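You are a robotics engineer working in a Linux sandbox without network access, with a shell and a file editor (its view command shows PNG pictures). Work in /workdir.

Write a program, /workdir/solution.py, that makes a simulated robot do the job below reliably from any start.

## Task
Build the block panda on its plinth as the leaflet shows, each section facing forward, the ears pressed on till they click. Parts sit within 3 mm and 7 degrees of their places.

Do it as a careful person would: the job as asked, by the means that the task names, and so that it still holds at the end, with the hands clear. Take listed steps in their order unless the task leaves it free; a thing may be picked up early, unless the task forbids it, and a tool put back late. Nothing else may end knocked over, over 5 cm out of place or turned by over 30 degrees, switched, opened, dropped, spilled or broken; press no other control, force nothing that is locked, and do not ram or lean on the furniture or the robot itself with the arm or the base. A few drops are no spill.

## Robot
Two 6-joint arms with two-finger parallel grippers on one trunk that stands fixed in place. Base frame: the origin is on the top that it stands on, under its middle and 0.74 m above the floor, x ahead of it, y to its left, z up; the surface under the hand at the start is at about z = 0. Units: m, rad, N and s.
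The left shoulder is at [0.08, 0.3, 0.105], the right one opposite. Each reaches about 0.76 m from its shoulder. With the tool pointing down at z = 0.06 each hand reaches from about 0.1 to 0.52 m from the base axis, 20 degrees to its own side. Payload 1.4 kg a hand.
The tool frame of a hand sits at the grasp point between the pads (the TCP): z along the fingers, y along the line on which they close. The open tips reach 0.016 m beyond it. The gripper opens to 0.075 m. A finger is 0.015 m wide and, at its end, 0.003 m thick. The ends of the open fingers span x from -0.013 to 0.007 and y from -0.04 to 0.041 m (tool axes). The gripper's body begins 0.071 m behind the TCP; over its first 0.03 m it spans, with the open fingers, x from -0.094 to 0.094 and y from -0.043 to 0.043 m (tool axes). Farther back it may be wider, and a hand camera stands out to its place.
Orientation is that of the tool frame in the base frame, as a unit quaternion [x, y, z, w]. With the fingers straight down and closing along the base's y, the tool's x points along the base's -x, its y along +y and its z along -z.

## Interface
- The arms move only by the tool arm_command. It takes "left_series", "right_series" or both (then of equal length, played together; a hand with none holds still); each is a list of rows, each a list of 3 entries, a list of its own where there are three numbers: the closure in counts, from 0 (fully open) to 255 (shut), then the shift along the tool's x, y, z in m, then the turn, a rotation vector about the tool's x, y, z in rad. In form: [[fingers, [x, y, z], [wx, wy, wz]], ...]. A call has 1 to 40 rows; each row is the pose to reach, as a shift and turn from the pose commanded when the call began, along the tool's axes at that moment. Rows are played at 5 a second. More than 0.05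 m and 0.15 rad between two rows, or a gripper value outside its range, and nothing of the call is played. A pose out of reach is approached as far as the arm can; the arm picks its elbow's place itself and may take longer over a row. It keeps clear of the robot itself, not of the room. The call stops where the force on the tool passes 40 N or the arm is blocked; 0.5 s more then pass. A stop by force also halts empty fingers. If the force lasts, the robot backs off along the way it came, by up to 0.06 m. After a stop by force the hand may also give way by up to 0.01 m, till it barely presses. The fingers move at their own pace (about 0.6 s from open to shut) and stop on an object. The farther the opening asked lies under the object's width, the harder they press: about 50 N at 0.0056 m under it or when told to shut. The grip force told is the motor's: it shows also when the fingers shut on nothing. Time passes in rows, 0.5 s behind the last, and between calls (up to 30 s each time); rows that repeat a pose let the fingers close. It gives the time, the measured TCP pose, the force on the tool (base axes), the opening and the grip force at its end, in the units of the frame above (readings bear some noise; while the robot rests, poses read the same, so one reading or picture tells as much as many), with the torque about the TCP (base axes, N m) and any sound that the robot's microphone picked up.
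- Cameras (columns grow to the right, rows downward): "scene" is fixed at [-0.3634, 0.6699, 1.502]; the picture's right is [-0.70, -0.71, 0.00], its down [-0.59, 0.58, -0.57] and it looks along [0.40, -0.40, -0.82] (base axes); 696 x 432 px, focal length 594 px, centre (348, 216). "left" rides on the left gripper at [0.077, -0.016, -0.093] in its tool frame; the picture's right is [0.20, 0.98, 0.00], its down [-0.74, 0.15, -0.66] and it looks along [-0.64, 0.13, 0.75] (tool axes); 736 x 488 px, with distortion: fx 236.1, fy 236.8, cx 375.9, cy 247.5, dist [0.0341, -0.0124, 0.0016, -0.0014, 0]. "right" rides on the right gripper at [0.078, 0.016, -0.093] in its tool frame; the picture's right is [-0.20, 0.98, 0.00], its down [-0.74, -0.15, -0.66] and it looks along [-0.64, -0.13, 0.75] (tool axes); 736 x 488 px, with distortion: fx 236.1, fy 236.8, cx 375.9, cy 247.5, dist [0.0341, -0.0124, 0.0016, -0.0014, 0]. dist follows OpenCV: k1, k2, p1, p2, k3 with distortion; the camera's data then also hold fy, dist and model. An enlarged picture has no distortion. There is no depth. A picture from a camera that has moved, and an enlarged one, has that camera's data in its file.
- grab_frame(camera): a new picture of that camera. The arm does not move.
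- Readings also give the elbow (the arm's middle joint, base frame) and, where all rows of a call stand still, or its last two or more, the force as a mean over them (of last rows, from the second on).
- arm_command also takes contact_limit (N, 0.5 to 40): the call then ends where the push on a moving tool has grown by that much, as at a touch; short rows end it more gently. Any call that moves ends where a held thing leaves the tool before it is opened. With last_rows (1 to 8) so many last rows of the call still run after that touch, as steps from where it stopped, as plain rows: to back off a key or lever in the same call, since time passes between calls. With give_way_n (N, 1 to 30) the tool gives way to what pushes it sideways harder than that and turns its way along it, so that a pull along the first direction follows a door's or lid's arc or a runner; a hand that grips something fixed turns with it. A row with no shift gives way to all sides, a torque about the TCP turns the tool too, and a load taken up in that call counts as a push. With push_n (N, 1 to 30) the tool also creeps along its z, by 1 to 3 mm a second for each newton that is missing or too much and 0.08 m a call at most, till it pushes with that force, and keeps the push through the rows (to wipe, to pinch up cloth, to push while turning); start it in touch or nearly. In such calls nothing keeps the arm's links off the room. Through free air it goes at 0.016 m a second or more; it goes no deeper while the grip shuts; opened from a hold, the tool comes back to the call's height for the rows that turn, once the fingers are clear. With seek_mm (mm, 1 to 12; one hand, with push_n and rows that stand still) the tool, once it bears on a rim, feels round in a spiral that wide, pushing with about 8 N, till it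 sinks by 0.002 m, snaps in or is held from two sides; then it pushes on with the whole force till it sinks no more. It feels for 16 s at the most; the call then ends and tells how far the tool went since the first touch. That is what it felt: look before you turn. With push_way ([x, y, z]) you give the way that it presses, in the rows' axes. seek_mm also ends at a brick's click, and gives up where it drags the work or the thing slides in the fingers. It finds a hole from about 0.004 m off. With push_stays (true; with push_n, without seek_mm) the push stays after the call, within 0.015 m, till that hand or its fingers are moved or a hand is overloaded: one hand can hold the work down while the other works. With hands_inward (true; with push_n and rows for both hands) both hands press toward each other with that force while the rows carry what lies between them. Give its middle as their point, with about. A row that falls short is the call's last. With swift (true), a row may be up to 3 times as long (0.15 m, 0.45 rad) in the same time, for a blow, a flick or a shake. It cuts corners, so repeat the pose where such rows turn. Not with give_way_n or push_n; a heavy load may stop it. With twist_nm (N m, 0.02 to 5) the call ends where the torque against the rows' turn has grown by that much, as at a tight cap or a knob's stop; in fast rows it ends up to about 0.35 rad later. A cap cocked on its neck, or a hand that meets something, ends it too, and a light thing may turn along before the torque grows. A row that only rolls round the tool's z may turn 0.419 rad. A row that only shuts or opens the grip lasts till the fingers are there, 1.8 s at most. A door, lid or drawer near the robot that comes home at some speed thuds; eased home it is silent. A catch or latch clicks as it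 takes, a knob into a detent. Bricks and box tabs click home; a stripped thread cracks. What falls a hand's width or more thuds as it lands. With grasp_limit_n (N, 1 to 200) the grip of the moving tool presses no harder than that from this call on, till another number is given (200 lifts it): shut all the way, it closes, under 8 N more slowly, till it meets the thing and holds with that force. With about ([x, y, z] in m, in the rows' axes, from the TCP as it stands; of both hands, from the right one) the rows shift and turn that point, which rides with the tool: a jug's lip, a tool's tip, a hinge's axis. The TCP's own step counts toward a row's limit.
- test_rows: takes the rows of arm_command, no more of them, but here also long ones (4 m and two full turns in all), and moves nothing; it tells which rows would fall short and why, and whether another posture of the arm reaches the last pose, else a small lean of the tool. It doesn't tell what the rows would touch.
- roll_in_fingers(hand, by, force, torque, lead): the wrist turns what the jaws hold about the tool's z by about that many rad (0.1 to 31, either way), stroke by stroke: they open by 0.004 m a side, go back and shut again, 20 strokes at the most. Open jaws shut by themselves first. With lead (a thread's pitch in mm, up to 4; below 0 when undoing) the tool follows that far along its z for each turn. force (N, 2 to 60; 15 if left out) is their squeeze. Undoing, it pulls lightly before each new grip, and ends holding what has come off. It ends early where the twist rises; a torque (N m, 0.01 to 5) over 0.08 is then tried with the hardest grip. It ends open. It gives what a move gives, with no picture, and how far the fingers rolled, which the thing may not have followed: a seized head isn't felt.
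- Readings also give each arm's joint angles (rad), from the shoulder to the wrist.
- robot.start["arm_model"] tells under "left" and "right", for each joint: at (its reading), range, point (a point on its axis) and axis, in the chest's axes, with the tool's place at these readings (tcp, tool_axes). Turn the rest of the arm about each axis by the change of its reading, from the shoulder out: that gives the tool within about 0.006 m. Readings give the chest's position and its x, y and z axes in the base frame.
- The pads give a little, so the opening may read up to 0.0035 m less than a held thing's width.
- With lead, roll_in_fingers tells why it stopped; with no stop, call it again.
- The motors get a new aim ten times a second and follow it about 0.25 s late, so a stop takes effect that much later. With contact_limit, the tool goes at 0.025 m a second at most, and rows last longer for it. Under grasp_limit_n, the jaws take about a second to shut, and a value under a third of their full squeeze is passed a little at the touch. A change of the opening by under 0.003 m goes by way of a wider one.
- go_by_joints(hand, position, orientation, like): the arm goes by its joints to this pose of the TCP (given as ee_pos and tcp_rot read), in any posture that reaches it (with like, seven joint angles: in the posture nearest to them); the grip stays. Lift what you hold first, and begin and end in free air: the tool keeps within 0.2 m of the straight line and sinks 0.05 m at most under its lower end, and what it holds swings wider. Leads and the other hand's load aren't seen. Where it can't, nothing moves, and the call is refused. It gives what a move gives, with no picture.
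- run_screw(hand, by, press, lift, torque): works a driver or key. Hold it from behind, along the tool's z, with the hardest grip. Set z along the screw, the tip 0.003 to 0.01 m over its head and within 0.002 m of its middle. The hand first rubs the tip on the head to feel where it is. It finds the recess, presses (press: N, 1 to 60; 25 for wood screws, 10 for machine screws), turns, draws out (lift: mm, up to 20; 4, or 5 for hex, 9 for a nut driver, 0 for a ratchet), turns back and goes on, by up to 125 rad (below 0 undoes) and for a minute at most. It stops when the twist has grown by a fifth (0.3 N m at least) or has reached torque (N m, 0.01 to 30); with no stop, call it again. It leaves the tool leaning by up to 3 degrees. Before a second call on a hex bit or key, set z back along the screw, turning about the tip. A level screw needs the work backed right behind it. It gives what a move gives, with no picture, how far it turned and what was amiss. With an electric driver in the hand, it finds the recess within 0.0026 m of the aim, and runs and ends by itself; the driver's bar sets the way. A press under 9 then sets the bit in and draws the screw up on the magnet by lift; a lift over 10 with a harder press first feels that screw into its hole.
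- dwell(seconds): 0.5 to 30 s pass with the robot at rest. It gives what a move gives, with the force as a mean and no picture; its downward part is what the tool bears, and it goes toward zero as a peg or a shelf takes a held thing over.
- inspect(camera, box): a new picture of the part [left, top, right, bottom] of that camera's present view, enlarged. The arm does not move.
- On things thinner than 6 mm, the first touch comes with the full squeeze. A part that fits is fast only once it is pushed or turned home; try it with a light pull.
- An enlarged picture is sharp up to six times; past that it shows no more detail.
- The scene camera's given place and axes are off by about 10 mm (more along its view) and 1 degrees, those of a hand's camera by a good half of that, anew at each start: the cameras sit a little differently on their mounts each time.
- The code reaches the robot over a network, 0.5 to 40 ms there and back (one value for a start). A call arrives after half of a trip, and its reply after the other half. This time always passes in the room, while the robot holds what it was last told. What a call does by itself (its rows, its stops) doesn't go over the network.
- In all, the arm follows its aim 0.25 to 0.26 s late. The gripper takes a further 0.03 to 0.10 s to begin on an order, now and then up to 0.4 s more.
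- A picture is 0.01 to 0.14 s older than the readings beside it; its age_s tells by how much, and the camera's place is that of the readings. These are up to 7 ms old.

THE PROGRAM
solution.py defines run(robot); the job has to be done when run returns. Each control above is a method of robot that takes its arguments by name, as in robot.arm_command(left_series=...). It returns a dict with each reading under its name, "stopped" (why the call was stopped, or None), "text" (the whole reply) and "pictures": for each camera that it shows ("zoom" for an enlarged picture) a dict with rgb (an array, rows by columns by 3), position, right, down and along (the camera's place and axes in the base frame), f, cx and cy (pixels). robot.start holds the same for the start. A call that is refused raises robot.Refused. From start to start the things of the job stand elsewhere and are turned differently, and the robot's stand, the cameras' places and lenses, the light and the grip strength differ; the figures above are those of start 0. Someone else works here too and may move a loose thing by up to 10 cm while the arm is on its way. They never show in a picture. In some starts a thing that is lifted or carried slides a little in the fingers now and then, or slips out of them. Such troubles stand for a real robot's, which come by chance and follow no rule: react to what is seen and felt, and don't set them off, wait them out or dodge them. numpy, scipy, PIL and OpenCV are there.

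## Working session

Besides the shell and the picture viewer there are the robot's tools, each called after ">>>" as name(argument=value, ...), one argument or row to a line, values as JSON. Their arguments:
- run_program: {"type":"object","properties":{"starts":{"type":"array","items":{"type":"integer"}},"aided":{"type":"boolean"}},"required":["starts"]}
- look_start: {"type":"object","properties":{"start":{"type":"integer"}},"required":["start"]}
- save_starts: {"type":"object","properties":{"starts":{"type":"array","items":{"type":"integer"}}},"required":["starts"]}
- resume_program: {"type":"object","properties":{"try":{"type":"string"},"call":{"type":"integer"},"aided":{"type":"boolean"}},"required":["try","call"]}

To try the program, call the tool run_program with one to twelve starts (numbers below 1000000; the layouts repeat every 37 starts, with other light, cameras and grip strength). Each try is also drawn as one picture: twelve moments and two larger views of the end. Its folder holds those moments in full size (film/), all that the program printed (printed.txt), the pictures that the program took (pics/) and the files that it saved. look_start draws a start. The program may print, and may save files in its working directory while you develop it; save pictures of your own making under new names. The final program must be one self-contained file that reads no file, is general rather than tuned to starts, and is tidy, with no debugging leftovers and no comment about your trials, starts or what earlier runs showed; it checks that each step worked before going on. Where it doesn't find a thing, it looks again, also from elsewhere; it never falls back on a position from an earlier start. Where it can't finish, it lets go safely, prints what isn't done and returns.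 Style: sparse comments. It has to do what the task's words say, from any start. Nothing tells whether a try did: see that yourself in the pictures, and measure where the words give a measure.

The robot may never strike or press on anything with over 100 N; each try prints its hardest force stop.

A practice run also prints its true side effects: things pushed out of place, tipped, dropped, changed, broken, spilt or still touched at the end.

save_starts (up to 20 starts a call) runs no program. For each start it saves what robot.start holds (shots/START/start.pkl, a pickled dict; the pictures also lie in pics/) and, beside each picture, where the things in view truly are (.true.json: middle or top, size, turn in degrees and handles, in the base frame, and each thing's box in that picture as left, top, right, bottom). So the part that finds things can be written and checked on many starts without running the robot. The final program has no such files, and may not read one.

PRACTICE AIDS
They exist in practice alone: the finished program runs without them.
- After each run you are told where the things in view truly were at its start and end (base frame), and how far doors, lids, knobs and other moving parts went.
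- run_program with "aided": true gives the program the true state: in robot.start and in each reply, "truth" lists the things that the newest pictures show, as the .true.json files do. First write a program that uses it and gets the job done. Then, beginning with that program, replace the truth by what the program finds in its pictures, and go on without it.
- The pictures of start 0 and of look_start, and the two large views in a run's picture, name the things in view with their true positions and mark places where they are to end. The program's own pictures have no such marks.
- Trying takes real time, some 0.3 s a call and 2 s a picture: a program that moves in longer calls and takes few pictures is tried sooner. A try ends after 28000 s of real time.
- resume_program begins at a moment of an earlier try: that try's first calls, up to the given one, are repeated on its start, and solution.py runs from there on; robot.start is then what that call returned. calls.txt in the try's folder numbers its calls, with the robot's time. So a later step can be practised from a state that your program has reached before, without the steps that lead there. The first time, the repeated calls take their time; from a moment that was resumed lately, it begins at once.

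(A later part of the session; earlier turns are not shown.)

```bash
cd /workdir; cat src/f_plan.py
```

```text
# ---------------------------------------------------------------- planning

PAD = np.array([-1, 0, 9]) * MM
HOVER = 24 * MM
HEADROOM = .12
HOLD = np.dtype([('pose', float, (4, 4)), ('width', float), ('cost', float)])
STANDOFF, PASSING_PLAY = shift(z=-55 * MM), 8 * MM
# If a plan has a sequel, the other hand takes the part over at its goal.
Plan = collections.namedtuple('Plan', 'thing arm hold care goal final cost sequel', defaults=[None])
# The play between an open finger and the part, the margin to other things, how far a part may lean
# as it is put on, and whether the pads may meet it askew.
Care = collections.namedtuple('Care', 'play margin lean askew')
CARES = [Care(4.5 * MM, 2.5 * MM, 1 * DEG, False), Care(3 * MM, 1.2 * MM, 4 * DEG, False),
         Care(3 * MM, 1.5 * MM, 4 * DEG, True), Care(2.2 * MM, 0, 8 * DEG, False), Care(2.2 * MM, -1 * MM, 8 * DEG, True)]


def holds_of(poses, widths):
    holds = np.zeros(len(poses), HOLD)
    holds['pose'], holds['width'] = poses, widths
    return holds


def spans(shape, G, points):
    """Where lines along the closing axis, through these points of the tool, enter and leave the part."""
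    way = G[:, None, :3, 1] + 1e-12
    start = apply(G, points)
    enter, leave = np.full(start.shape[:2], 1.), np.full(start.shape[:2], -1.)
    for lo, hi in shape.boxes:
        a, b = (lo - start) / way, (hi - start) / way
        a, b = np.minimum(a, b).max(2), np.maximum(a, b).min(2)
        enter, leave = np.where(a < b, np.minimum(enter, a), enter), np.where(a < b, np.maximum(leave, b), leave)
    return enter, leave


@functools.lru_cache(None)
def grasps(shape, reach=25 * MM):
    """Tool poses in the part's frame at which both pads meet it, and the width between the pads."""
    def stations(k):
        inner = shape.middle[k] + np.arange(-32, 33, 8) * MM
        ends = [e for d in (3.5 * MM, 6 * MM, 12 * MM) for e in (shape.lo[k] + d, shape.hi[k] - d)]
        every = np.unique(np.round(np.r_[inner, ends], 5))
        return every[abs(every - shape.middle[k]) < reach]

    G = np.array([frame(np.roll([0, *spot], k), np.roll(np.diag([sign, sign, 1]), k - 1, 0)) for k in range(3)
                  for spot in itertools.product(stations((k + 1) % 3), stations((k + 2) % 3)) for sign in (1, -1)])
    enter, leave = spans(shape, G, corners((-3 * MM,) * 3, (3 * MM,) * 3) * [1, 0, 1])
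    lo, hi = enter.min(1), leave.max(1)
    keep = (np.ptp(enter, axis=1) < 1e-6) & (np.ptp(leave, axis=1) < 1e-6) & (lo < hi) & (hi - lo < 60 * MM)
    G[:, :3, 3] += G[:, :3, 1] * ((lo + hi) / 2)[:, None]
    spins = np.array([turn(1, a) for a in np.arange(0, 360, 6) * DEG]) @ frame(-PAD)
    return holds_of((G[keep, None] @ spins).reshape(-1, 4, 4), np.repeat(np.round(hi - lo, 5)[keep], len(spins)))


@functools.lru_cache(None)
def end_grasps(shape):
    """Holds that leave room on the part for a second hand."""
    holds = grasps(shape, 37 * MM)
    aside = apply(holds['pose'], PAD[None])[:, 0] - shape.middle
    holds, own = holds[abs(aside[:, np.argmax(shape.hi - shape.lo)]) > 14 * MM], np.array(solids(shape, HERE))
    free = [clearance(moved(h['pose'], hand_balls('left', h['width'] + PASSING_PLAY)), own) for h in holds]
    return holds[np.array(free) > 2 * MM]


def lowest_point(poses):
    """How high the open hand is over the ground at each of these poses."""
    B = hand_balls('left', .05)
    return (poses[:, 2, :3] @ B[:, :3].T + poses[:, 2, 3:] - B[:, 3]).min(1)


@functools.lru_cache(None)
def askew_grasps(shape, way):
    """Holds at which the pads meet the part, lying that way, askew, and turn it as they shut."""
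    rng, pose, G = np.random.default_rng(0), lying(shape, np.reshape(way, (4, 4))), grasps(shape)['pose']
    G = rng.choice(G[(lowest_point(pose @ G) > 2 * MM) & (abs(pose @ G)[:, 2, 1] < .6)], 20000)
    way, angle = rng.uniform(0, 2 * np.pi, len(G)), rng.uniform(6, 32, len(G)) * DEG
    skew = np.tile(frame(PAD), (len(G), 1, 1))
    skew[:, :3, :3] = Rotation.from_rotvec(np.c_[np.cos(way), 0 * way, np.sin(way)] * angle[:, None]).as_matrix()
    skew[:, :3, 3] += rng.uniform(-4, 4, (len(G), 3)) * MM
    G = G @ skew @ frame(-PAD)
    enter, leave = spans(shape, G, np.array([[0, 0, 12], [-5, 0, 15], [5, 0, 15], [5, 0, 0], [-20, 0, 0]]) * MM)
    lo, hi = enter.min(1), leave.max(1)
    G[:, :3, 3] += G[:, :3, 1] * ((lo + hi) / 2)[:, None]
    holds = holds_of(G, np.ceil((hi - lo) / (2 * MM)) * 2 * MM)
    holds['cost'] = angle / (6 * DEG)
    return holds[(enter[:, 0] < lo + 7 * MM) & (leave[:, 0] > hi - 7 * MM) & (hi - lo < 66 * MM) & (lowest_point(pose @ G) > 0)]


def varied(holds, count):
    """The cheapest holds, with those of a direction that is already among them put further back."""
    holds = holds[np.argsort(holds['cost'])]
    used, rank = collections.Counter(), []
    for cost, key in zip(holds['cost'], map(tuple, np.round(holds['pose'][:, :3, 1:3] * 3).reshape(-1, 6))):
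        rank.append(cost + .7 * used[key])
        used[key] += 1
    return holds[np.argsort(rank)[:count]]


def tilt_of(M):
    """How far the tool is tilted from straight down, counted positive with the camera on the low side."""
    return np.arctan2(-M[..., 2, 0], -M[..., 2, 2])


def rise_above(shape, pose, tool):
    """The lift that takes the finger tips well over the part."""
    return apply(pose, shape.corners)[:, 2].max() - tool[2, 3] + 30 * MM


def above(tool, height):
    """The tool raised by that much, along the planes of its pads where these slant."""
    across = tool[:3, 1] * (abs(tool[2, 1]) < .6)
    way = UP - across * across[2]
    return frame(way * height / way[2]) @ tool


def rated(holds, shape, pose):
    """Holds near the part's middle, deep enough and with the camera looking past it, are the best."""
    holds = holds.copy()
    M = pose @ holds['pose']
    pad = apply(M, PAD[None])[:, 0]
    aside = pad - apply(pose, shape.middle)
    depth = apply(pose, corners(shape.lo, shape.hi))[:, 2].max() - pad[:, 2]
    holds['cost'] += norm(aside[:, :2]) / (12 * MM) + 3 * np.exp(-depth / (5 * MM)) + (tilt_of(M) / DEG - 18) ** 2 / 600
    return holds


def quarter_turns(thing, care):
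    """Ways to let go of a tipped part so that it ends on a better face, each with the holds that can turn it there."""
    shape, size, up = thing.shape, thing.shape.hi - thing.shape.lo, thing.pose[2, :3]
    faces = [UP] if up[2] > -.7 else [np.array(v, float) for v in ((1, 0, 0), (-1, 0, 0), (0, -1, 0))]
    holds, out = grasps(shape), []
    holds = holds[(abs(up @ holds['pose'][:, :3, 1].T) < .3) & (up @ holds['pose'][:, :3, 2].T < -.3)]
    for share, face in itertools.product((.3, .6), faces):
        back = unit(up - face * (up @ face))
        lean = min(share * np.arctan2(abs(size @ back), abs(size @ face)), 28 * DEG)
        way = frame(R=rot(swing(face * np.cos(lean) + back * np.sin(lean), UP)))
        fit = holds[abs(face @ holds['pose'][:, :3, 1].T) < .3]
        for pose in (lying(shape, frame(R=thing.pose[:3, :3])), lying(shape, way)):
            fit = fit[lowest_point(pose @ fit['pose']) > care.margin + 2 * MM]
        out += [(way, fit)] * (len(fit) > 0)
    return out


class Planner:
    def __init__(self, room, arms):
        self.room, self.arms = room, arms
        self.rng, self.failures = np.random.default_rng(0), []

    def sift(self, arm, thing, pose, holds, care, final=False, without=()):
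        """Those holds with which the arm can have the part at that pose, with the cost of it added."""
        M = pose @ holds['pose']
        k = (abs(M[:, 2, 1]) < .6) & (M[:, 2, 2] < -.3)
        holds, M = holds[k], M[k]
        low, high = (joints_for(arm.hand, shift(z=z) @ M) for z in (6 * MM, HOVER))
        reserve = arm.reserve(low)
        low[:, 3] = high[:, 3] = np.minimum(low[:, 3], 1)
        slack = np.minimum(arm.slack(low), arm.slack(high))
        k = (slack > 3 * DEG) & (-.7 * reserve <= care.lean * final)
        holds, M = holds[k], M[k]
        holds['cost'] += 2 * np.exp(-reserve[k] / (6 * DEG)) + 6 * np.exp(-slack[k] / (6 * DEG))
        for failed in (pose for who, pose in self.failures if who is arm):
            holds['cost'] += 5 * np.exp(-(norm(M[:, :3, 3] - failed[:3, 3]) / .025) ** 2 - 4 * ((M - failed) ** 2).sum((1, 2)))
        S = arm.surroundings(self.room, (thing, *without))
        free = np.zeros(len(M))
        for width in np.unique(holds['width']):
            B = hand_balls(arm.hand, width + 2 * care.play)
            same = np.flatnonzero(holds['width'] == width)
            for sample in (B[::-9], B):
                if len(same):
                    free[same] = clearance(moved(M[same], sample), S, 8 * MM)
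                    same = same[free[same] > care.margin]
        holds['cost'] += 6 * np.exp(-free / (2.5 * MM))
        holds, M = holds[free > care.margin], M[free > care.margin]
        if len(M):
            holds['cost'] += 4 * np.exp(-clearance(moved(M, hand_balls(arm.hand, .06)[::5]), np.array(STAND[1:]), .06) / .015)
        if final and len(M):
            eyes, middle = apply(M, CAMERA_BALLS[:1, :3] * [1, SIDE[arm.hand], 1]), apply(pose, thing.shape.middle)
            lines = middle + (eyes - middle) * np.linspace(.1, .8, 12)[:, None]
            holds['cost'] += 5 * (clearance(np.pad(lines, ((0, 0), (0, 0), (0, 1))), S) < 0)
            if thing.shape.radius > .04 and pose[2, 3] > .09 and care.lean < 8 * DEG:
                # Seen from straight above, a wide part hides the one that it goes on.
                holds = holds[norm((eyes - middle)[:, 0, :2]) > (.42 + care.lean) * norm((eyes - middle)[:, 0])]
        return holds

    def passes(self, arm, thing, pose, hold, care, without=()):
        """Whether the open hand can go down to that hold, and up from it."""
        S, own = arm.surroundings(self.room, (thing, *without)), np.array(solids(thing.shape, pose))
        tool, gap = pose @ hold['pose'], hold['width'] + 2 * care.play
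        for z in spaced(0, rise_above(thing.shape, pose, tool), 12 * MM):
            q, lean = arm.solve(above(tool, z))
            if q is None or lean > care.lean + z * 4 or arm.clear(q, gap, S) < care.margin - .3 * MM:
                return False
            if clearance(arm.body(q, gap)[0], own) < care.play / 2 - 1 * MM:
                return False
        return arm.may_reach(arm.solve(tool)[0])

    def usable(self, thing, poses, care, final=False, without=(), holds=None, count=40):
        """For each arm that has any, the best holds of the part at one of these poses."""
        if holds is None:
            holds = askew_grasps(thing.shape, tuple(thing.way().flat)) if care.askew and not final else grasps(thing.shape)
        found = collections.defaultdict(list)
        for arm, pose in itertools.product(self.arms, poses):
            ranked = varied(rated(self.sift(arm, thing, pose, holds, care, final, without), thing.shape, pose), 80)
            found[arm] += itertools.islice((h for h in ranked if self.passes(arm, thing, pose, h, care, without)), count)
        return {arm: np.array(holds) for arm, holds in found.items() if holds}

    def direct(self, thing, goals, care):
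        """The best way to one of the goals with a single grasp."""
        plans = []
        for arm in self.arms if not care.askew else ():
            takes = self.sift(arm, thing, thing.pose, grasps(thing.shape), care)
            for goal in goals:
                holds = varied(rated(self.sift(arm, thing, goal, takes, care, True), thing.shape, goal), 100)
                plans += [Plan(thing, arm, h, care, goal, True, h['cost']) for h in holds]
        return next((p for p in sorted(plans, key=lambda p: p.cost)
                     if all(self.passes(p.arm, thing, M, p.hold, care) for M in (thing.pose, p.goal))), None)

    def resting_places(self, thing, way, avoid):
        """Poses of the part, turned that way, in free spots of the table: the roomy and near ones first."""
        shape = thing.shape
        spots = [(x, y, self.room.level((x, y, 0))) for x in spaced(.08, .48, .02) for y in spaced(-.5, .6, .02)]
        turns = np.array([turn(2, a) @ lying(shape, way) for a in np.arange(0, 360, 30) * DEG])
        poses = (np.reshape([frame(p) for p in spots if self.room.seen_free(p)], (-1, 1, 4, 4)) @ turns).reshape(-1, 4, 4)
        if not len(poses):
            return poses, np.zeros(0)
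        B = moved(poses, balls(skin(shape.lo, shape.hi, .024), 0))
        B[..., 2] = 12 * MM
        S = self.room.obstacles([thing], [*avoid, *widened(STAND[1:], .035)])
        free = clearance(B, S[S[:, 11] + abs(S[:, 6:9] * S[:, 12:15]).sum(1) + S[:, 15] > 11 * MM], .04)
        cost = 2 * np.exp(-(free - .01) / .012) + norm(poses[:, :3, 3] - thing.middle()) / .25 + self.rng.random(len(free))
        order = np.argsort(cost)
        order = order[free[order] > .012]
        return poses[order], cost[order]

    def set_aside(self, thing, care, takes, leaves=None, way=HERE, avoid=()):
        """A move by one of the takes to a free spot at which one of the leaves, if they are given, can be had."""
        needs = [takes] if leaves is None else [leaves, takes]
        if not all(needs):
            return None
        poses, costs = self.resting_places(thing, way, avoid)
        for sets in needs:
            reach = np.any([arm.slack(joints_for(arm.hand, poses @ G)) > 10 * DEG
                            for arm, holds in sets.items() for G in varied(holds, 12)['pose']], 0)
            poses, costs = poses[reach], costs[reach]

        def best_at(pose, sets):
            ranked = sorted(((h['cost'], arm, h) for arm, holds in sets.items()
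                             for h in self.sift(arm, thing, pose, holds, care)), key=lambda r: r[0])
            return next((r for r in ranked[:8] if self.passes(r[1], thing, pose, r[2], care)), None)

        plans = []
        for pose, cost in zip(poses[:400], costs):
            best = list(itertools.takewhile(bool, (best_at(pose, sets) for sets in needs)))
            if len(best) == len(needs):
                plans.append(Plan(thing, *best[-1][1:], care, pose, False, cost + sum(b[0] for b in best)))
            if len(plans) == 10:
                break
        return min(plans, key=lambda p: p.cost, default=None)

    def by_table(self, thing, goals, care):
        """A move to a free spot from which one of the goals can then be reached."""
        takes = self.usable(thing, [thing.pose], care)
        return takes and self.set_aside(thing, care, takes, self.usable(thing, goals, care, True))

    def meeting_place(self, giver, first, second):
        """A pose of the part in the air at which both hands can take their holds and draw back from them."""
        n, hands = 20000, [(giver, first['pose']), (giver.other, second['pose'])]
        poses = np.tile(HERE, (n, 1, 1))
        poses[:, :3, :3] = Rotation.random(n, random_state=self.rng).as_matrix()
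        poses[:, :3, 3] = self.rng.uniform([.2, -.2, .17], [.42, .2, .32], (n, 3))
        ends = [(arm, joints_for(arm.hand, poses @ G @ back)) for arm, G in hands for back in (HERE, STANDOFF)]
        slack = np.min([arm.slack(Q) for arm, Q in ends], 0)
        over_stack = np.exp(-(norm((poses[:, :3, 3] - self.room.plinth.middle())[:, :2]) / .15) ** 2)
        cost = 4 * np.exp(-np.maximum(slack, 0) / (15 * DEG)) + 8 * poses[:, 2, 3] + over_stack
        cost += sum(np.maximum((poses @ G)[:, 2, 2], 0) for _, G in hands)
        for k in [k for k in np.argsort(cost) if slack[k] > 10 * DEG][:150]:
            postures = {arm: Q[k] for arm, Q in ends[::2]}
            S = {arm: self.room.obstacles(extra=arm.other.outline(postures[arm.other])[:3]) for arm in postures}
            if all(arm.clear(Q[k], WIDEST, S[arm]) > .025 for arm, Q in ends):
                return poses[k]
        return None

    def handover(self, thing, care):
        """A move in which one hand passes the part to the other, which can then stand it upright."""
        shape, holds, stand, pairs = thing.shape, end_grasps(thing.shape), lying(thing.shape, HERE), []
        M = stand @ holds['pose']
        seconds = holds[(abs(M[:, 2, 1]) < .1) & (M[:, 2, 2] < -.85) & (lowest_point(M) > 4 * MM)]
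        seconds = varied(rated(seconds, shape, stand), 120)
        for arm, takes in self.usable(thing, [thing.pose], care, holds=holds, count=20).items():
            for first, second in itertools.product(takes, seconds):
                A, B = (moved(h['pose'], hand_balls(a.hand, h['width'] + PASSING_PLAY)) for a, h in ((arm, first), (arm.other, second)))
                gap = (cdist(A[:, :3], B[:, :3]) - A[:, 3:] - B[:, 3]).min()
                if gap > 9 * MM:
                    pairs.append((first['cost'] + second['cost'] + 20 * np.exp(-gap / (8 * MM)), arm, first, second))
        for cost, arm, first, second in sorted(pairs, key=lambda p: p[0])[:40:4]:
            goal = self.meeting_place(arm, first, second)
            sequel = goal is not None and self.set_aside(thing, CARES[0], {arm.other: np.array([second])})
            if sequel:
                return Plan(thing, arm, first, care, goal, False, cost, sequel)
        return None

    def righting(self, thing, care):
        """A move that turns a tipped part upright or toward that, or else takes it to where that can be done."""
        plan, turns = self.handover(thing, care), quarter_turns(thing, care)
        for way, holds in turns:
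            plan = plan or self.set_aside(thing, care, self.usable(thing, [thing.pose], care, holds=holds), way=way)
        if plan:
            return plan
        leaves = dict.fromkeys(self.arms, varied(turns[-1][1], 40)) if turns else None
        return self.set_aside(thing, care, self.usable(thing, [thing.pose], care), leaves, thing.way())

    def clearing(self, thing, care, depth=2):
        """A move that takes away a neighbour which is in the way of every grasp."""
        def free(without):
            return self.usable(thing, [thing.pose], care, without=without, count=1)

        near = sorted((t for t in self.room.loose() if t is not thing), key=lambda t: norm(t.middle() - thing.middle()))[:4]
        if free([]) or not free(near):
            return None
        avoid = [solid(frame(thing.middle()), (0, 0, -.1), (0, 0, .1), .14)]
        for group in filter(free, [*itertools.combinations(near, 1), *itertools.combinations(near, 2), near]):
            for other in group:
                plan = self.set_aside(other, care, self.usable(other, [other.pose], care), None, other.way(), avoid)
                plan = plan or depth > 1 and self.clearing(other, care, depth - 1)
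                if plan:
                    return plan
        return None

    def next_move(self, parts, goals):
        """The next move toward having one of these parts at one of the goals."""
        for care in CARES:
            for way in (lambda t: self.direct(t, goals, care),
                        lambda t: self.by_table(t, goals, care) if t.upright() else self.righting(t, care),
                        lambda t: self.clearing(t, care)):
                plans = list(filter(None, map(way, parts)))
                if plans:
                    return min(plans, key=lambda p: p.cost)
        return None

    def route(self, arm, goal, gap, load=None):
        """Joint angles to pass through, on straight lines, on the way to the goal."""
        held = [s for t in self.room.held if load is None for s in solids(*t.body())]
        S = self.room.obstacles(extra=arm.other.outline() + held)
        ends = [arm.q, goal]
        tight = [arm.clear(q, gap, S, load) for q in ends]
        places = [arm.tool(q)[:3, 3] for q in ends]

        def passable(a, b, margin):
            points = spaced(a, b, 2.5 * DEG)
            for q in points[np.argsort(np.arange(len(points)) * .618 % 1)]:
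                p = arm.tool(q)[:3, 3]
                need = min([margin] + [c - 1.5 * MM + norm(p - e) * margin * 6 for c, e in zip(tight, places)])
                height = min([HEADROOM] + [e[2] + (norm((p - e)[:2]) - .02) * margin * 150 for e in places])
                if p[2] < height or arm.clear(q, gap, S, load) < need:
                    return False
            return True

        nodes = list(ends)
        for q, z in itertools.product(ends, (.025, .05, .09, .14, .2)):
            M = arm.tool(q)
            inward = unit([.06, .3 * SIDE[arm.hand], 0] - M[:3, 3] * [1, 1, 0])
            nodes += [arm.solve(frame(inward * z * k + [0, 0, z]) @ M)[0] for k in (0, .6)]
            nodes += [arm.solve(M @ shift(z=-z))[0]] * bool(held)
        nodes = [q for q in nodes if q is not None]
        for more, margin in ((0, .016), (30, .014), (0, .008), (60, .003)):
            known = {}
            for _ in range(more):
                q = ends[0] + self.rng.random() * (ends[1] - ends[0]) + self.rng.normal(size=6) * .35
                q[1:3] = self.rng.uniform([-.9, 1.5], [.3, 2.1])
                if arm.slack(q) > 0 and arm.clear(q, gap, S, load) > .02:
                    nodes.append(q)
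            Q = np.array(nodes)
            length = norm((Q[:, None] - Q) * [1, 1.5, 1.5, .7, .5, .3]) + .15
            for _ in range(400):
                for (i, j), ok in known.items():
                    if not ok:
                        length[i, j] = length[j, i] = 0
                before = dijkstra(length, indices=0, return_predecessors=True)[1]
                if before[1] < 0:
                    break
                path = [1]
                while path[0]:
                    path.insert(0, before[path[0]])
                for edge in map(tuple, map(sorted, zip(path, path[1:]))):
                    if edge not in known:
                        known[edge] = passable(*Q[list(edge)], margin)
                    if not known[edge]:
                        break
                else:
                    return Q[path[1:]]
        return None
```

```bash
cd /workdir; cat src/i_job.py
```

```text
# ---------------------------------------------------------------- building

TOUCH = 12
MOST_MOVES = 18
FAULTS = (Trouble, ValueError, cv2.error)
OVER_PEGS = PEG_HEIGHT + 4.5 * MM
# Where to aim on each try at the pegs: toward the camera, and across that.
AIMS = np.array([[0, 0], [0, 0], [1.6, 0], [-1.6, 0], [0, 1.4], [0, -1.4]]) * MM
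# How a part may have moved in the fingers: down and aside in mm, and its swing in degrees.
SLIPS = [(4, 0, 0), (8, 0, 0), (13, 0, 0), (-5, 0, 0), (3, 5, 0), (3, -5, 0), (3, 0, 14), (3, 0, -14)]


def in_axes(M, belief):
    """A belief given in the axes of M, in the base's axes."""
    R = np.kron(np.eye(2), M[:3, :3])
    return R @ belief @ R.T


def misplaced(n, pose, goal):
    """How far the underside of step n's part is from its place: to the side, and above it at the pegs."""
    shape, base, D = SHAPES[STEPS[n].kind], STEPS[STEPS[n].base], inv(goal) @ pose
    feet = corners(shape.lo, shape.hi)[::2] * [.7, .7, 1]
    pegs = apply(inv(STEPS[n].place) @ base.place, SHAPES[base.kind].pegs)
    pegs = pegs[(abs(pegs - shape.middle) < (shape.hi - shape.lo) / 2)[:, :2].all(1)]
    return norm((apply(D, feet) - feet)[:, :2]).max(), apply(D, pegs)[:, 2].max()


class Load:
    """A part between the fingers; grip is its pose in the tool's frame, origin the tool's pose when it was taken."""

    def __init__(self, arm, thing, origin, play):
        self.arm, self.thing, self.origin, self.play = arm, thing, origin, play
        self.grip, self.width = inv(origin) @ thing.pose, arm.gap

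    def pose(self):
        return self.arm.tool() @ self.grip

    def tool_for(self, pose):
        return pose @ inv(self.grip)

    def balls(self):
        return moved(self.grip, part_balls(self.thing.shape))

    def squared(self):
        """The grip with the part's faces flat against the pads."""
        across = HERE[:3, 1]
        grip = about(PAD, swing(nearest_axis(self.grip, across), across)) @ self.grip
        return shift(y=-np.mean(spans(self.thing.shape, inv(grip)[None], PAD[None]))) @ grip

    def gone(self):
        return self.arm.gap < min(self.width - 10 * MM, 12 * MM)

    def rigid(self, slide=1., swing=1.5, skew=.15):
        """The part where it is thought to be, with so much doubt along the pads and across them."""
        belief = spread([slide, skew, slide], [skew, swing, skew])
        return Rigid(self.pose(), [(self.thing.shape, HERE)], in_axes(self.arm.tool(), belief))

    def fit(self, view, others, slide=1., swing=1.5, skew=.15):
        """Finds the part in the fingers, in which it may have slid or swung; tells how well it fits."""
        tool, part, loose = self.arm.tool(), self.rigid(slide, swing, skew), self.rigid(8, 12, max(skew, .3))
        m = refit(view, part, others, [], 0)
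        options = [(self.pose(), 0), (part.pose, 250)]
        if m.edges < .3 or apart(part.pose, loose.pose) > 2 * MM:
            pad, across = apply(tool, PAD), tool[:3, 1]
            level = unit(np.cross(across, UP))
            slips = [frame(np.cross(across, level) * down * MM + level * aside * MM) @ about(pad, across * angle * DEG)
                     for down, aside, angle in SLIPS]
            refit(view, loose, others, [offset(loose.pose, pose) for pose in (part.pose, *slips @ loose.pose)], 1)
            options.append((loose.pose, 700))
        # A change of the grip has to explain the picture clearly better.
        pose = min(options, key=lambda o: match(view, [(self.thing.shape, o[0])], others).misfit + o[1])[0]
        self.grip = inv(tool) @ pose
        return match(view.scaled(.5), [(self.thing.shape, pose)], others)


class Job:
    def __init__(self, robot):
        self.room = Room()
        self.arms = [Arm(robot, hand) for hand in HANDS]
        self.arms[0].other, self.arms[1].other = self.arms[::-1]
        self.planner = Planner(self.room, self.arms)
        self.sight = Sight(self.room, self.arms, self.planner)
        self.load = None

    def close_view(self, arm, body, held=()):
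        """An enlarged picture of that body."""
        points = apply(body[1], body[0].corners)
        middle = (points.min(0) + points.max(0)) / 2
        view = arm.hide_hand(arm.shoot((points[:, None] + .012 * AROUND).reshape(-1, 3)), held)
        return view.facing(middle, 1.1 * norm(points - middle).max() + .012, PIXEL)

    def check_hold(self):
        if self.load and self.load.gone():
            raise Trouble(f'the {self.load.thing.kind} has slipped out of the fingers')

    def hover(self, arm, tool, tolerance, tries=3, pivot=None):
        """Goes to a near pose in free air, and makes up for what the soft joints fall short."""
        for _ in range(tries):
            stopped = arm.line(tool, pivot, contact_limit=20)
            self.check_hold()
            left = offset(arm.tool(), tool)
            if stopped and norm(left[:3]) > 6 * MM:
                raise Trouble(f'the {arm.hand} hand was stopped')
            if stopped or norm(left[:2]) < tolerance:
                break

    def lower(self, arm, tool, tolerance, step=6 * MM, pivot=None):
        """Goes down to a pose, and gives the nudge that is left. Friction can feel like a touch, so only a second
        one ends it. What the hand falls short builds up as strain, which is eased off if the way is blocked."""
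        stops = strain = 0
        for _ in range(3):
            stopped = arm.line(tool, pivot, step, contact_limit=TOUCH + 7 * stops)
            self.check_hold()
            left = offset(tool, arm.tool())
            stops, strain = stops + bool(stopped), 0 if stopped else strain + left[2]
            blocked = stops > 1 or strain > 7 * MM and left[2] > 4 * MM
            if blocked or arm.clicked or abs(left[2]) < tolerance and norm(left[:2]) < 1.4 * tolerance:
                break
        if min(strain, left[2]) > 4 * MM:
            arm.line(shift(z=strain - 2.5 * MM) @ arm.tool())
        return left[:3]

    def rise(self, arm, height):
        goal = shift(z=height) @ arm.tool() if self.load else above(arm.tool(), height)
        for limit in ({}, {'contact_limit': 20}, {'contact_limit': 20}):
            stopped = arm.line(goal, **limit)
            self.check_hold()
            if stopped or goal[2, 3] - arm.tool()[2, 3] < 3 * MM + height / 8:
                break

    def see_load(self, *doubt):
        """Looks how the part lies in the fingers."""
        body = self.load.thing.shape, self.load.pose()
        view = self.close_view(self.load.arm, body, [body])
        return self.load.fit(view, self.sight.neighbours(view), *doubt)

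    def locate(self, arm, thing):
        """Finds a loose part as this hand sees it from close by."""
        view = self.close_view(arm, thing.body())
        others = self.sight.neighbours(view, [thing])
        rigid = Rigid(thing.pose, [(thing.shape, HERE)], spread([6, 6, 4], [2, 2, 6]))
        m = refit(view, rigid, others, level_starts(6 * MM))
        if m.edges < .18 or m.colour < .6:
            self.sight.forget(thing)
            raise Moved(f'the {thing.kind} is not where it was')
        thing.pose = rigid.pose

    def approach(self, plan):
        """Brings the open hand over the part, and makes sure that all lies as it did."""
        thing, arm = plan.thing, plan.arm
        tool = thing.pose @ plan.hold['pose']
        arm.open_to(plan.hold['width'] + 2 * plan.care.play)
        self.sight.travel(arm, arm.solve(above(tool, rise_above(thing.shape, thing.pose, tool)))[0])
        before = {t: t.pose for t in self.room.things}
        self.sight.scan(arm)
        if thing in self.room.things:
            self.locate(arm, thing)
        if set(before) != set(self.room.things) or any(apart(t.pose, pose) > 12 * MM for t, pose in before.items()):
            raise Moved('a part has been moved')

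    def take(self, plan):
        self.approach(plan)
        thing, arm, width = plan.thing, plan.arm, plan.hold['width']
        arm.clicked = False
        tool = thing.pose @ plan.hold['pose']
        self.hover(arm, above(tool, rise_above(thing.shape, thing.pose, tool) - 9 * MM), .4 * plan.care.play)
        if norm(self.lower(arm, tool, 1.5 * MM)) > 4.5 * MM:
            raise Trouble(f'the fingers do not get round the {thing.kind}')
        origin = arm.tool()
        arm.set_fingers(0)
        if not width - 9 * MM - 14 * MM * plan.care.askew < arm.gap < width + 6 * MM:
            arm.set_fingers(width + 2 * plan.care.play)
            raise Trouble(f'the {thing.kind} is not between the fingers')
        self.load = load = Load(arm, thing, origin, plan.care.play)
        self.room.things.remove(thing)
        self.room.held.append(thing)
        self.rise(arm, 30 * MM)
        load.grip = load.squared()
        if self.see_load(3, 4, 5 if plan.care.askew else .6).edges < .1:
            self.put_back()
            raise Trouble(f'the {thing.kind} does not lie in the fingers as it should')

    def carry(self, pose):
        """Takes the part to that pose in free air."""
        load = self.load
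        q = load.arm.solve(load.tool_for(pose))[0]
        if q is None:
            raise Trouble(f'the {load.arm.hand} arm does not reach with the {load.thing.kind}')
        try:
            self.sight.travel(load.arm, q, load.balls())
        finally:
            self.check_hold()

    def see_offer(self, taker, doubt):
        """Finds the part, with the fingers that hold it, as the other hand sees it."""
        load = self.load
        thing, hand = load.thing, [(shape, inv(load.grip) @ M) for shape, M in fingers(load.arm.gap)]
        view = self.close_view(taker, thing.body())
        rigid = Rigid(thing.pose, [(thing.shape, HERE)] + hand, spread(doubt, doubt / 3))
        starts = [np.r_[view.pose[:3, :3] @ d[:3], 0, 0, 0] for d in level_starts(doubt * MM)]
        refit(view, rigid, [], starts)
        if match(view.scaled(.5), rigid.placed()[:1], rigid.placed()[1:]).edges < .1:
            raise Trouble(f'the {taker.hand} hand does not find the {thing.kind} in the other')
        thing.pose = rigid.pose

    def hand_over(self, plan):
        """Passes the part in the air to the other hand."""
        self.carry(plan.goal)
        self.see_load()
        thing, giver, taker, hold = plan.thing, plan.arm, plan.sequel.arm, plan.sequel.hold
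        thing.pose, gap = self.load.pose(), hold['width'] + 2 * PASSING_PLAY
        q = taker.solve(thing.pose @ hold['pose'] @ STANDOFF)[0]
        if q is None:
            raise Trouble(f'the {taker.hand} arm does not reach the other')
        taker.open_to(gap)
        self.sight.travel(taker, q, alone=False)
        try:
            for doubt, short in ((8, 28 * MM), (2, 0)):
                self.see_offer(taker, doubt)
                left = self.lower(taker, thing.pose @ hold['pose'] @ shift(z=-short), 1.5 * MM)
            if norm(left) > 5 * MM:
                raise Trouble(f'the fingers do not get round the {thing.kind}')
            load = Load(taker, thing, taker.tool(), plan.sequel.care.play)
            taker.set_fingers(0)
            if abs(taker.gap - hold['width']) > 5 * MM:
                raise Trouble(f'the {thing.kind} is not between the fingers')
        except FAULTS:
            taker.set_fingers(gap)
            taker.line(taker.tool() @ STANDOFF)
            raise
        self.load, load.width, load.grip = load, taker.gap, load.squared()
        load.origin = load.tool_for(plan.sequel.goal)
        giver.set_fingers(giver.gap + 2 * PASSING_PLAY)
        giver.line(giver.tool() @ STANDOFF)
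        thing.pose = load.pose()
        self.sight.travel(giver, PARKED)
        self.see_load(3, 4, .6)

    def can_set(self, pose):
        """Whether the part, as it now lies in the fingers, can be set down at that pose."""
        arm = self.load.arm
        q, lean = arm.solve(self.load.tool_for(pose))
        return q is not None and lean < 9 * DEG and arm.clear(q, arm.gap + 3 * MM, arm.surroundings(self.room)) > -1.5 * MM

    def check_reach(self, pose):
        if not self.can_set(pose):
            raise Trouble(f'the {self.load.thing.kind} has slid too far in the fingers')

    def view_stack(self, arm, n, first, others=()):
        """Takes a picture from over the place of step n, and finds in it what is built."""
        view = arm.hide_hand(arm.enlarge(arm.size * [.5, 0], .74), others)
        belief = spread(3, 1) if first else spread(1.2, .3)
        self.sight.fit_stack(view, n, belief, list(others), level_starts(*[4 * MM, 9 * MM][:1 + first]))
        return view

    def see_stack(self, arm, thing, n, first=False):
        """Fits the part and the stack in one picture; gives the part's pose and its place as this hand sees them."""
        room, load = self.room, self.load
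        part = load.rigid() if load else Rigid(thing.pose, [(thing.shape, HERE)], spread(2, 2))
        view = self.view_stack(arm, n, first, part.placed())
        built, loose = room.built(), self.sight.neighbours(view, room.built().values())
        others = [t.body() for t in built.values()] + loose
        m = load.fit(view, others) if load else refit(view, part, others, level_starts(4 * MM))
        part = load.rigid() if load else part
        if m.seen > .5 and m.edges < .08:
            raise Trouble(f'the {thing.kind} is not where it should be')
        base = built.pop(STEPS[n].base)
        own = Rigid(base.pose, [(base.shape, HERE)], spread([.4, .4, .2], [.1, .1, .4]))
        align(view, [own], [t.body() for t in built.values()] + loose + part.placed(), FINE)
        return part.pose, own.pose @ inv(STEPS[base.step].place) @ STEPS[n].place

    def line_up(self, n, goal, aim):
        """Brings the part over its pegs; gives the place that it is over."""
        arm, thing = self.load.arm, self.load.thing
        toward = unit((arm.camera()[:3, 3] - goal[:3, 3]) * [1, 1, 0])
        aside = frame(aim[0] * toward + aim[1] * np.cross(UP, toward))
        for _ in range(4):
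            self.check_reach(goal)
            over = aside @ goal @ shift(z=OVER_PEGS)
            self.hover(arm, self.load.tool_for(over), 1 * MM, 2, over[:3, 3])
            pose, goal = self.see_stack(arm, thing, n)
            if misplaced(n, pose, aside @ goal)[0] < 1.4 * MM:
                break
        return aside @ goal

    def press_home(self, arm):
        """Presses down, harder step by step, till a click is heard; then eases off."""
        depth = 0
        while not arm.clicked and depth < 15 * MM:
            arm.line(shift(z=-4 * MM) @ arm.tool())
            depth += 4 * MM
        if depth:
            arm.line(shift(z=.8 * depth) @ arm.tool())

    def seat(self, n):
        """Lowers the part onto its pegs; an ear must click."""
        load = self.load
        arm, thing, clicks = load.arm, load.thing, load.thing.kind == 'ear'
        goal = self.see_stack(arm, thing, n, True)[1]
        for aim in AIMS:
            goal, arm.clicked = self.line_up(n, goal, aim), False
            self.lower(arm, load.tool_for(goal @ shift(z=-3 * MM)), 7 * MM, 3 * MM, goal[:3, 3])
            if clicks and arm.clicked:
                return
            pose, goal = self.see_stack(arm, thing, n)
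            aside, height = misplaced(n, pose, goal)
            if aside < 4 * MM and height < (6 if clicks else 5) * MM:
                if clicks:
                    self.press_home(arm)
                if arm.clicked or not clicks:
                    return
            self.rise(arm, max(OVER_PEGS - height, 6 * MM))
        raise Trouble(f'the {thing.kind} does not go onto its pegs')

    def put_on(self, goal, n):
        load, room = self.load, self.room
        arm, thing = load.arm, load.thing
        if abs(heading(inv(room.place(n)) @ goal)) > 1.5:
            load.grip = load.grip @ HALF_TURN
        self.carry(room.place(n) @ frame(STEPS[n].aside + [0, 0, HOVER]))
        try:
            self.seat(n)
        except Trouble:
            if not (thing.kind == 'ear' and arm.clicked):
                raise
        if thing.kind == 'ear':
            thing.step = n
        self.let_go(room.place(n))
        if thing.step is None:
            self.check_seat(arm, thing, n)

    def check_seat(self, arm, thing, n):
        """Enters the part as built if it sits in its place with the fingers off."""
        self.room.things.remove(thing)
        try:
            thing.pose, goal = self.see_stack(arm, thing, n)
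        finally:
            self.room.things.append(thing)
        if max(misplaced(n, thing.pose, goal)) > 4.5 * MM or norm(offset(thing.pose, goal)[3:]) > 6 * DEG:
            raise Trouble(f'the {thing.kind} does not sit in its place')
        thing.step, thing.pose = n, self.room.place(n)

    def let_go(self, pose):
        load, self.load = self.load, None
        arm, thing, S = load.arm, load.thing, self.room.obstacles()
        gaps = arm.gap + spaced(2 * load.play + 1.5 * MM, 5 * MM, 2 * MM)
        thing.pose = pose
        self.room.held.remove(thing)
        self.room.things.append(thing)
        arm.set_fingers(next((gap for gap in gaps if arm.clear(arm.q, gap, S) > 0), gaps[-1]))
        self.rise(arm, rise_above(thing.shape, pose, arm.tool()))

    def put_down(self, goal=None):
        """Stands the part on the table: at the goal if that can be done, else wherever it can."""
        load = self.load
        arm, thing = load.arm, load.thing
        if goal is None or not self.can_set(goal):
            thing.pose, takes = load.pose(), {arm: holds_of([inv(load.squared())], load.width + 2 * MM)}
            plans = (self.planner.set_aside(thing, care, takes, None, way)
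                     for way in (HERE, nearest_rest(thing.shape, load.origin @ load.grip)) for care in CARES[::3])
            goal = next((plan.goal for plan in plans if plan), None)
        if goal is None:
            return self.put_back()
        self.carry(shift(z=HOVER) @ goal)
        self.see_load()
        self.check_reach(goal)
        self.hover(arm, load.tool_for(shift(z=12 * MM) @ goal), 2 * MM)
        if self.lower(arm, load.tool_for(shift(z=-4 * MM) @ goal), 7 * MM, 3 * MM)[2] > 13 * MM:
            self.sight.suspect(goal[:3, 3])
            raise Trouble(f'something is in the way of the {thing.kind}')
        self.let_go(settled(thing.shape, load.pose()))
        self.locate(arm, thing)

    def put_back(self):
        """Returns the part to where it was taken from, and looks for it anew."""
        load = self.load
        if apart(load.arm.tool(), load.origin) > .05:
            self.carry(shift(z=HOVER) @ load.origin @ load.grip)
        self.lower(load.arm, load.origin, 3 * MM, 3 * MM)
        self.let_go(load.pose())
        self.sight.forget(load.thing)

    def advance(self, n):
        """Makes one move toward that step of the leaflet."""
        kind = STEPS[n].kind
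        if not self.room.loose(kind) and not self.sight.search(lambda: self.room.loose(kind)):
            raise Trouble(f'the {kind} is not to be found')
        goal = self.room.place(n)
        plan = self.planner.next_move(self.room.loose(kind), [goal] + [goal @ HALF_TURN] * (kind in SYMMETRIC))
        if plan is None:
            self.sight.second_look(min(self.room.loose(kind), key=lambda t: t.looks))
            raise Trouble(f'there is no way to take the {kind}')
        self.carry_out(plan, n)

    def carry_out(self, plan, n):
        at, tipped = plan.thing.pose, not plan.thing.upright()
        try:
            self.take(plan)
            at = plan.goal
            if plan.final and self.can_set(plan.goal):
                self.put_on(plan.goal, n)
            elif plan.sequel:
                self.hand_over(plan)
                self.put_down(plan.sequel.goal)
            else:
                self.put_down(None if plan.final else plan.goal)
        except Trouble:
            self.planner.failures.append((plan.arm, at @ plan.hold['pose']))
            raise
        if tipped:
            plan.thing.lead = plan.thing.looks = 0
            self.sight.second_look(plan.thing)

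    def recover(self, trouble):
        """Gets the hand free and empty, and finds out how things lie now."""
        load = self.load
        if load:
            load.arm.play([load.arm.q] * 4)
        if load and load.gone():
            self.load = None
            self.room.held.remove(load.thing)
        for arm in self.arms:
            if arm.clear(arm.q, arm.gap, self.room.obstacles(), self.load and self.load.balls()) < 10 * MM:
                self.rise(arm, 30 * MM)
        if self.load:
            self.put_down()
        elif load:
            self.sight.find_fallen(load.thing.kind, load.pose()[:3, 3])
        if not isinstance(trouble, Moved):
            self.sight.find_stack()
        self.sight.search(lambda: not self.sight.missing(), 10)

    def build(self):
        self.sight.survey()
        trouble, moves = None, collections.Counter()
        while (n := len(self.room.built())) < len(STEPS):
            moves[n] += 1
            if moves[n] > MOST_MOVES:
                raise trouble or Trouble(f'the {STEPS[n].kind} could not be put on')
            try:
                if trouble:
                    self.recover(trouble)
                trouble = None
                self.advance(n)
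            except FAULTS as new:
                trouble = new
                print(f'Step {n}: {trouble}.')

    def straighten(self):
        """Draws the head over its place; the layers under it follow within the play of their pegs."""
        head = self.room.built()[HEAD]
        plans = [Plan(head, arm, holds[0], care, None, True, holds[0]['cost'] + care.lean / DEG) for care in CARES[:2]
                 for arm, holds in self.planner.usable(head, [head.pose], care, True, count=1).items()]
        if not plans:
            raise Trouble('there is no way to take hold of the head')
        _, arm, hold, care, *_ = min(plans, key=lambda p: p.cost)
        height, gap = rise_above(head.shape, head.pose, head.pose @ hold['pose']), hold['width'] + 2 * care.play
        arm.open_to(gap)
        self.sight.travel(arm, arm.solve(shift(z=height) @ head.pose @ hold['pose'])[0])
        self.view_stack(arm, HEAD, True)
        self.hover(arm, shift(z=height - 9 * MM) @ head.pose @ hold['pose'], .4 * care.play)
        if norm(self.lower(arm, head.pose @ hold['pose'], 1.5 * MM)) > 4.5 * MM:
            raise Trouble('the fingers do not get round the head')
        self.view_stack(arm, HEAD, False)
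        load = Load(arm, head, arm.tool(), care.play)
        load.grip = load.squared()
        try:
            arm.set_fingers(hold['width'] - 4 * MM)
            self.hover(arm, load.tool_for(self.room.place(HEAD)), .6 * MM, 4)
        finally:
            arm.set_fingers(gap)
        for n, thing in self.room.built().items():
            thing.pose = self.room.place(n)
        self.rise(arm, height)

    def finish(self):
        """Measures the panda and straightens it as long as it leans; tells which parts are not in their places."""
        for attempts_left in range(4, -1, -1):
            try:
                errors = self.sight.audit()
                lean = max([far for far, _ in errors[SHOULDER:] if far < 8 * MM], default=0)
                if lean < (2.1 if attempts_left > 2 else 2.6) * MM or not attempts_left:
                    return [step.kind for step, (far, angle) in zip(STEPS, errors) if far > 3 * MM or angle > 7 * DEG]
                self.straighten()
            except FAULTS as trouble:
                print(f'Final check: {trouble}.')
                with contextlib.suppress(*FAULTS):
                    self.recover(trouble)
        raise Trouble('the panda could not be measured')

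    def withdraw(self):
        """Leaves both hands empty and out of the way."""
        for attempt in (self.put_down, self.put_back):
            with contextlib.suppress(*FAULTS):
                if self.load:
                    attempt()
        with contextlib.suppress(*FAULTS):
            if self.load:
                self.lower(self.load.arm, shift(z=-.14) @ self.load.arm.tool(), 5 * MM)
                self.let_go(self.load.pose())
        for arm in self.arms:
            with contextlib.suppress(*FAULTS):
                if abs(arm.q - PARKED).max() > .2:
                    self.sight.travel(arm, PARKED)


def run(robot):
    job = Job(robot)
    try:
        job.build()
        astray = job.finish()
        print(f'Not done. Not in their places: {", ".join(astray)}.' if astray else 'The panda is built.')
    except FAULTS as trouble:
        left = [step.kind for n, step in enumerate(STEPS) if n and n not in job.room.built()]
        print(f'Not done, because {trouble}. Not put on: {", ".join(left) or "nothing"}.')
    job.withdraw()
```

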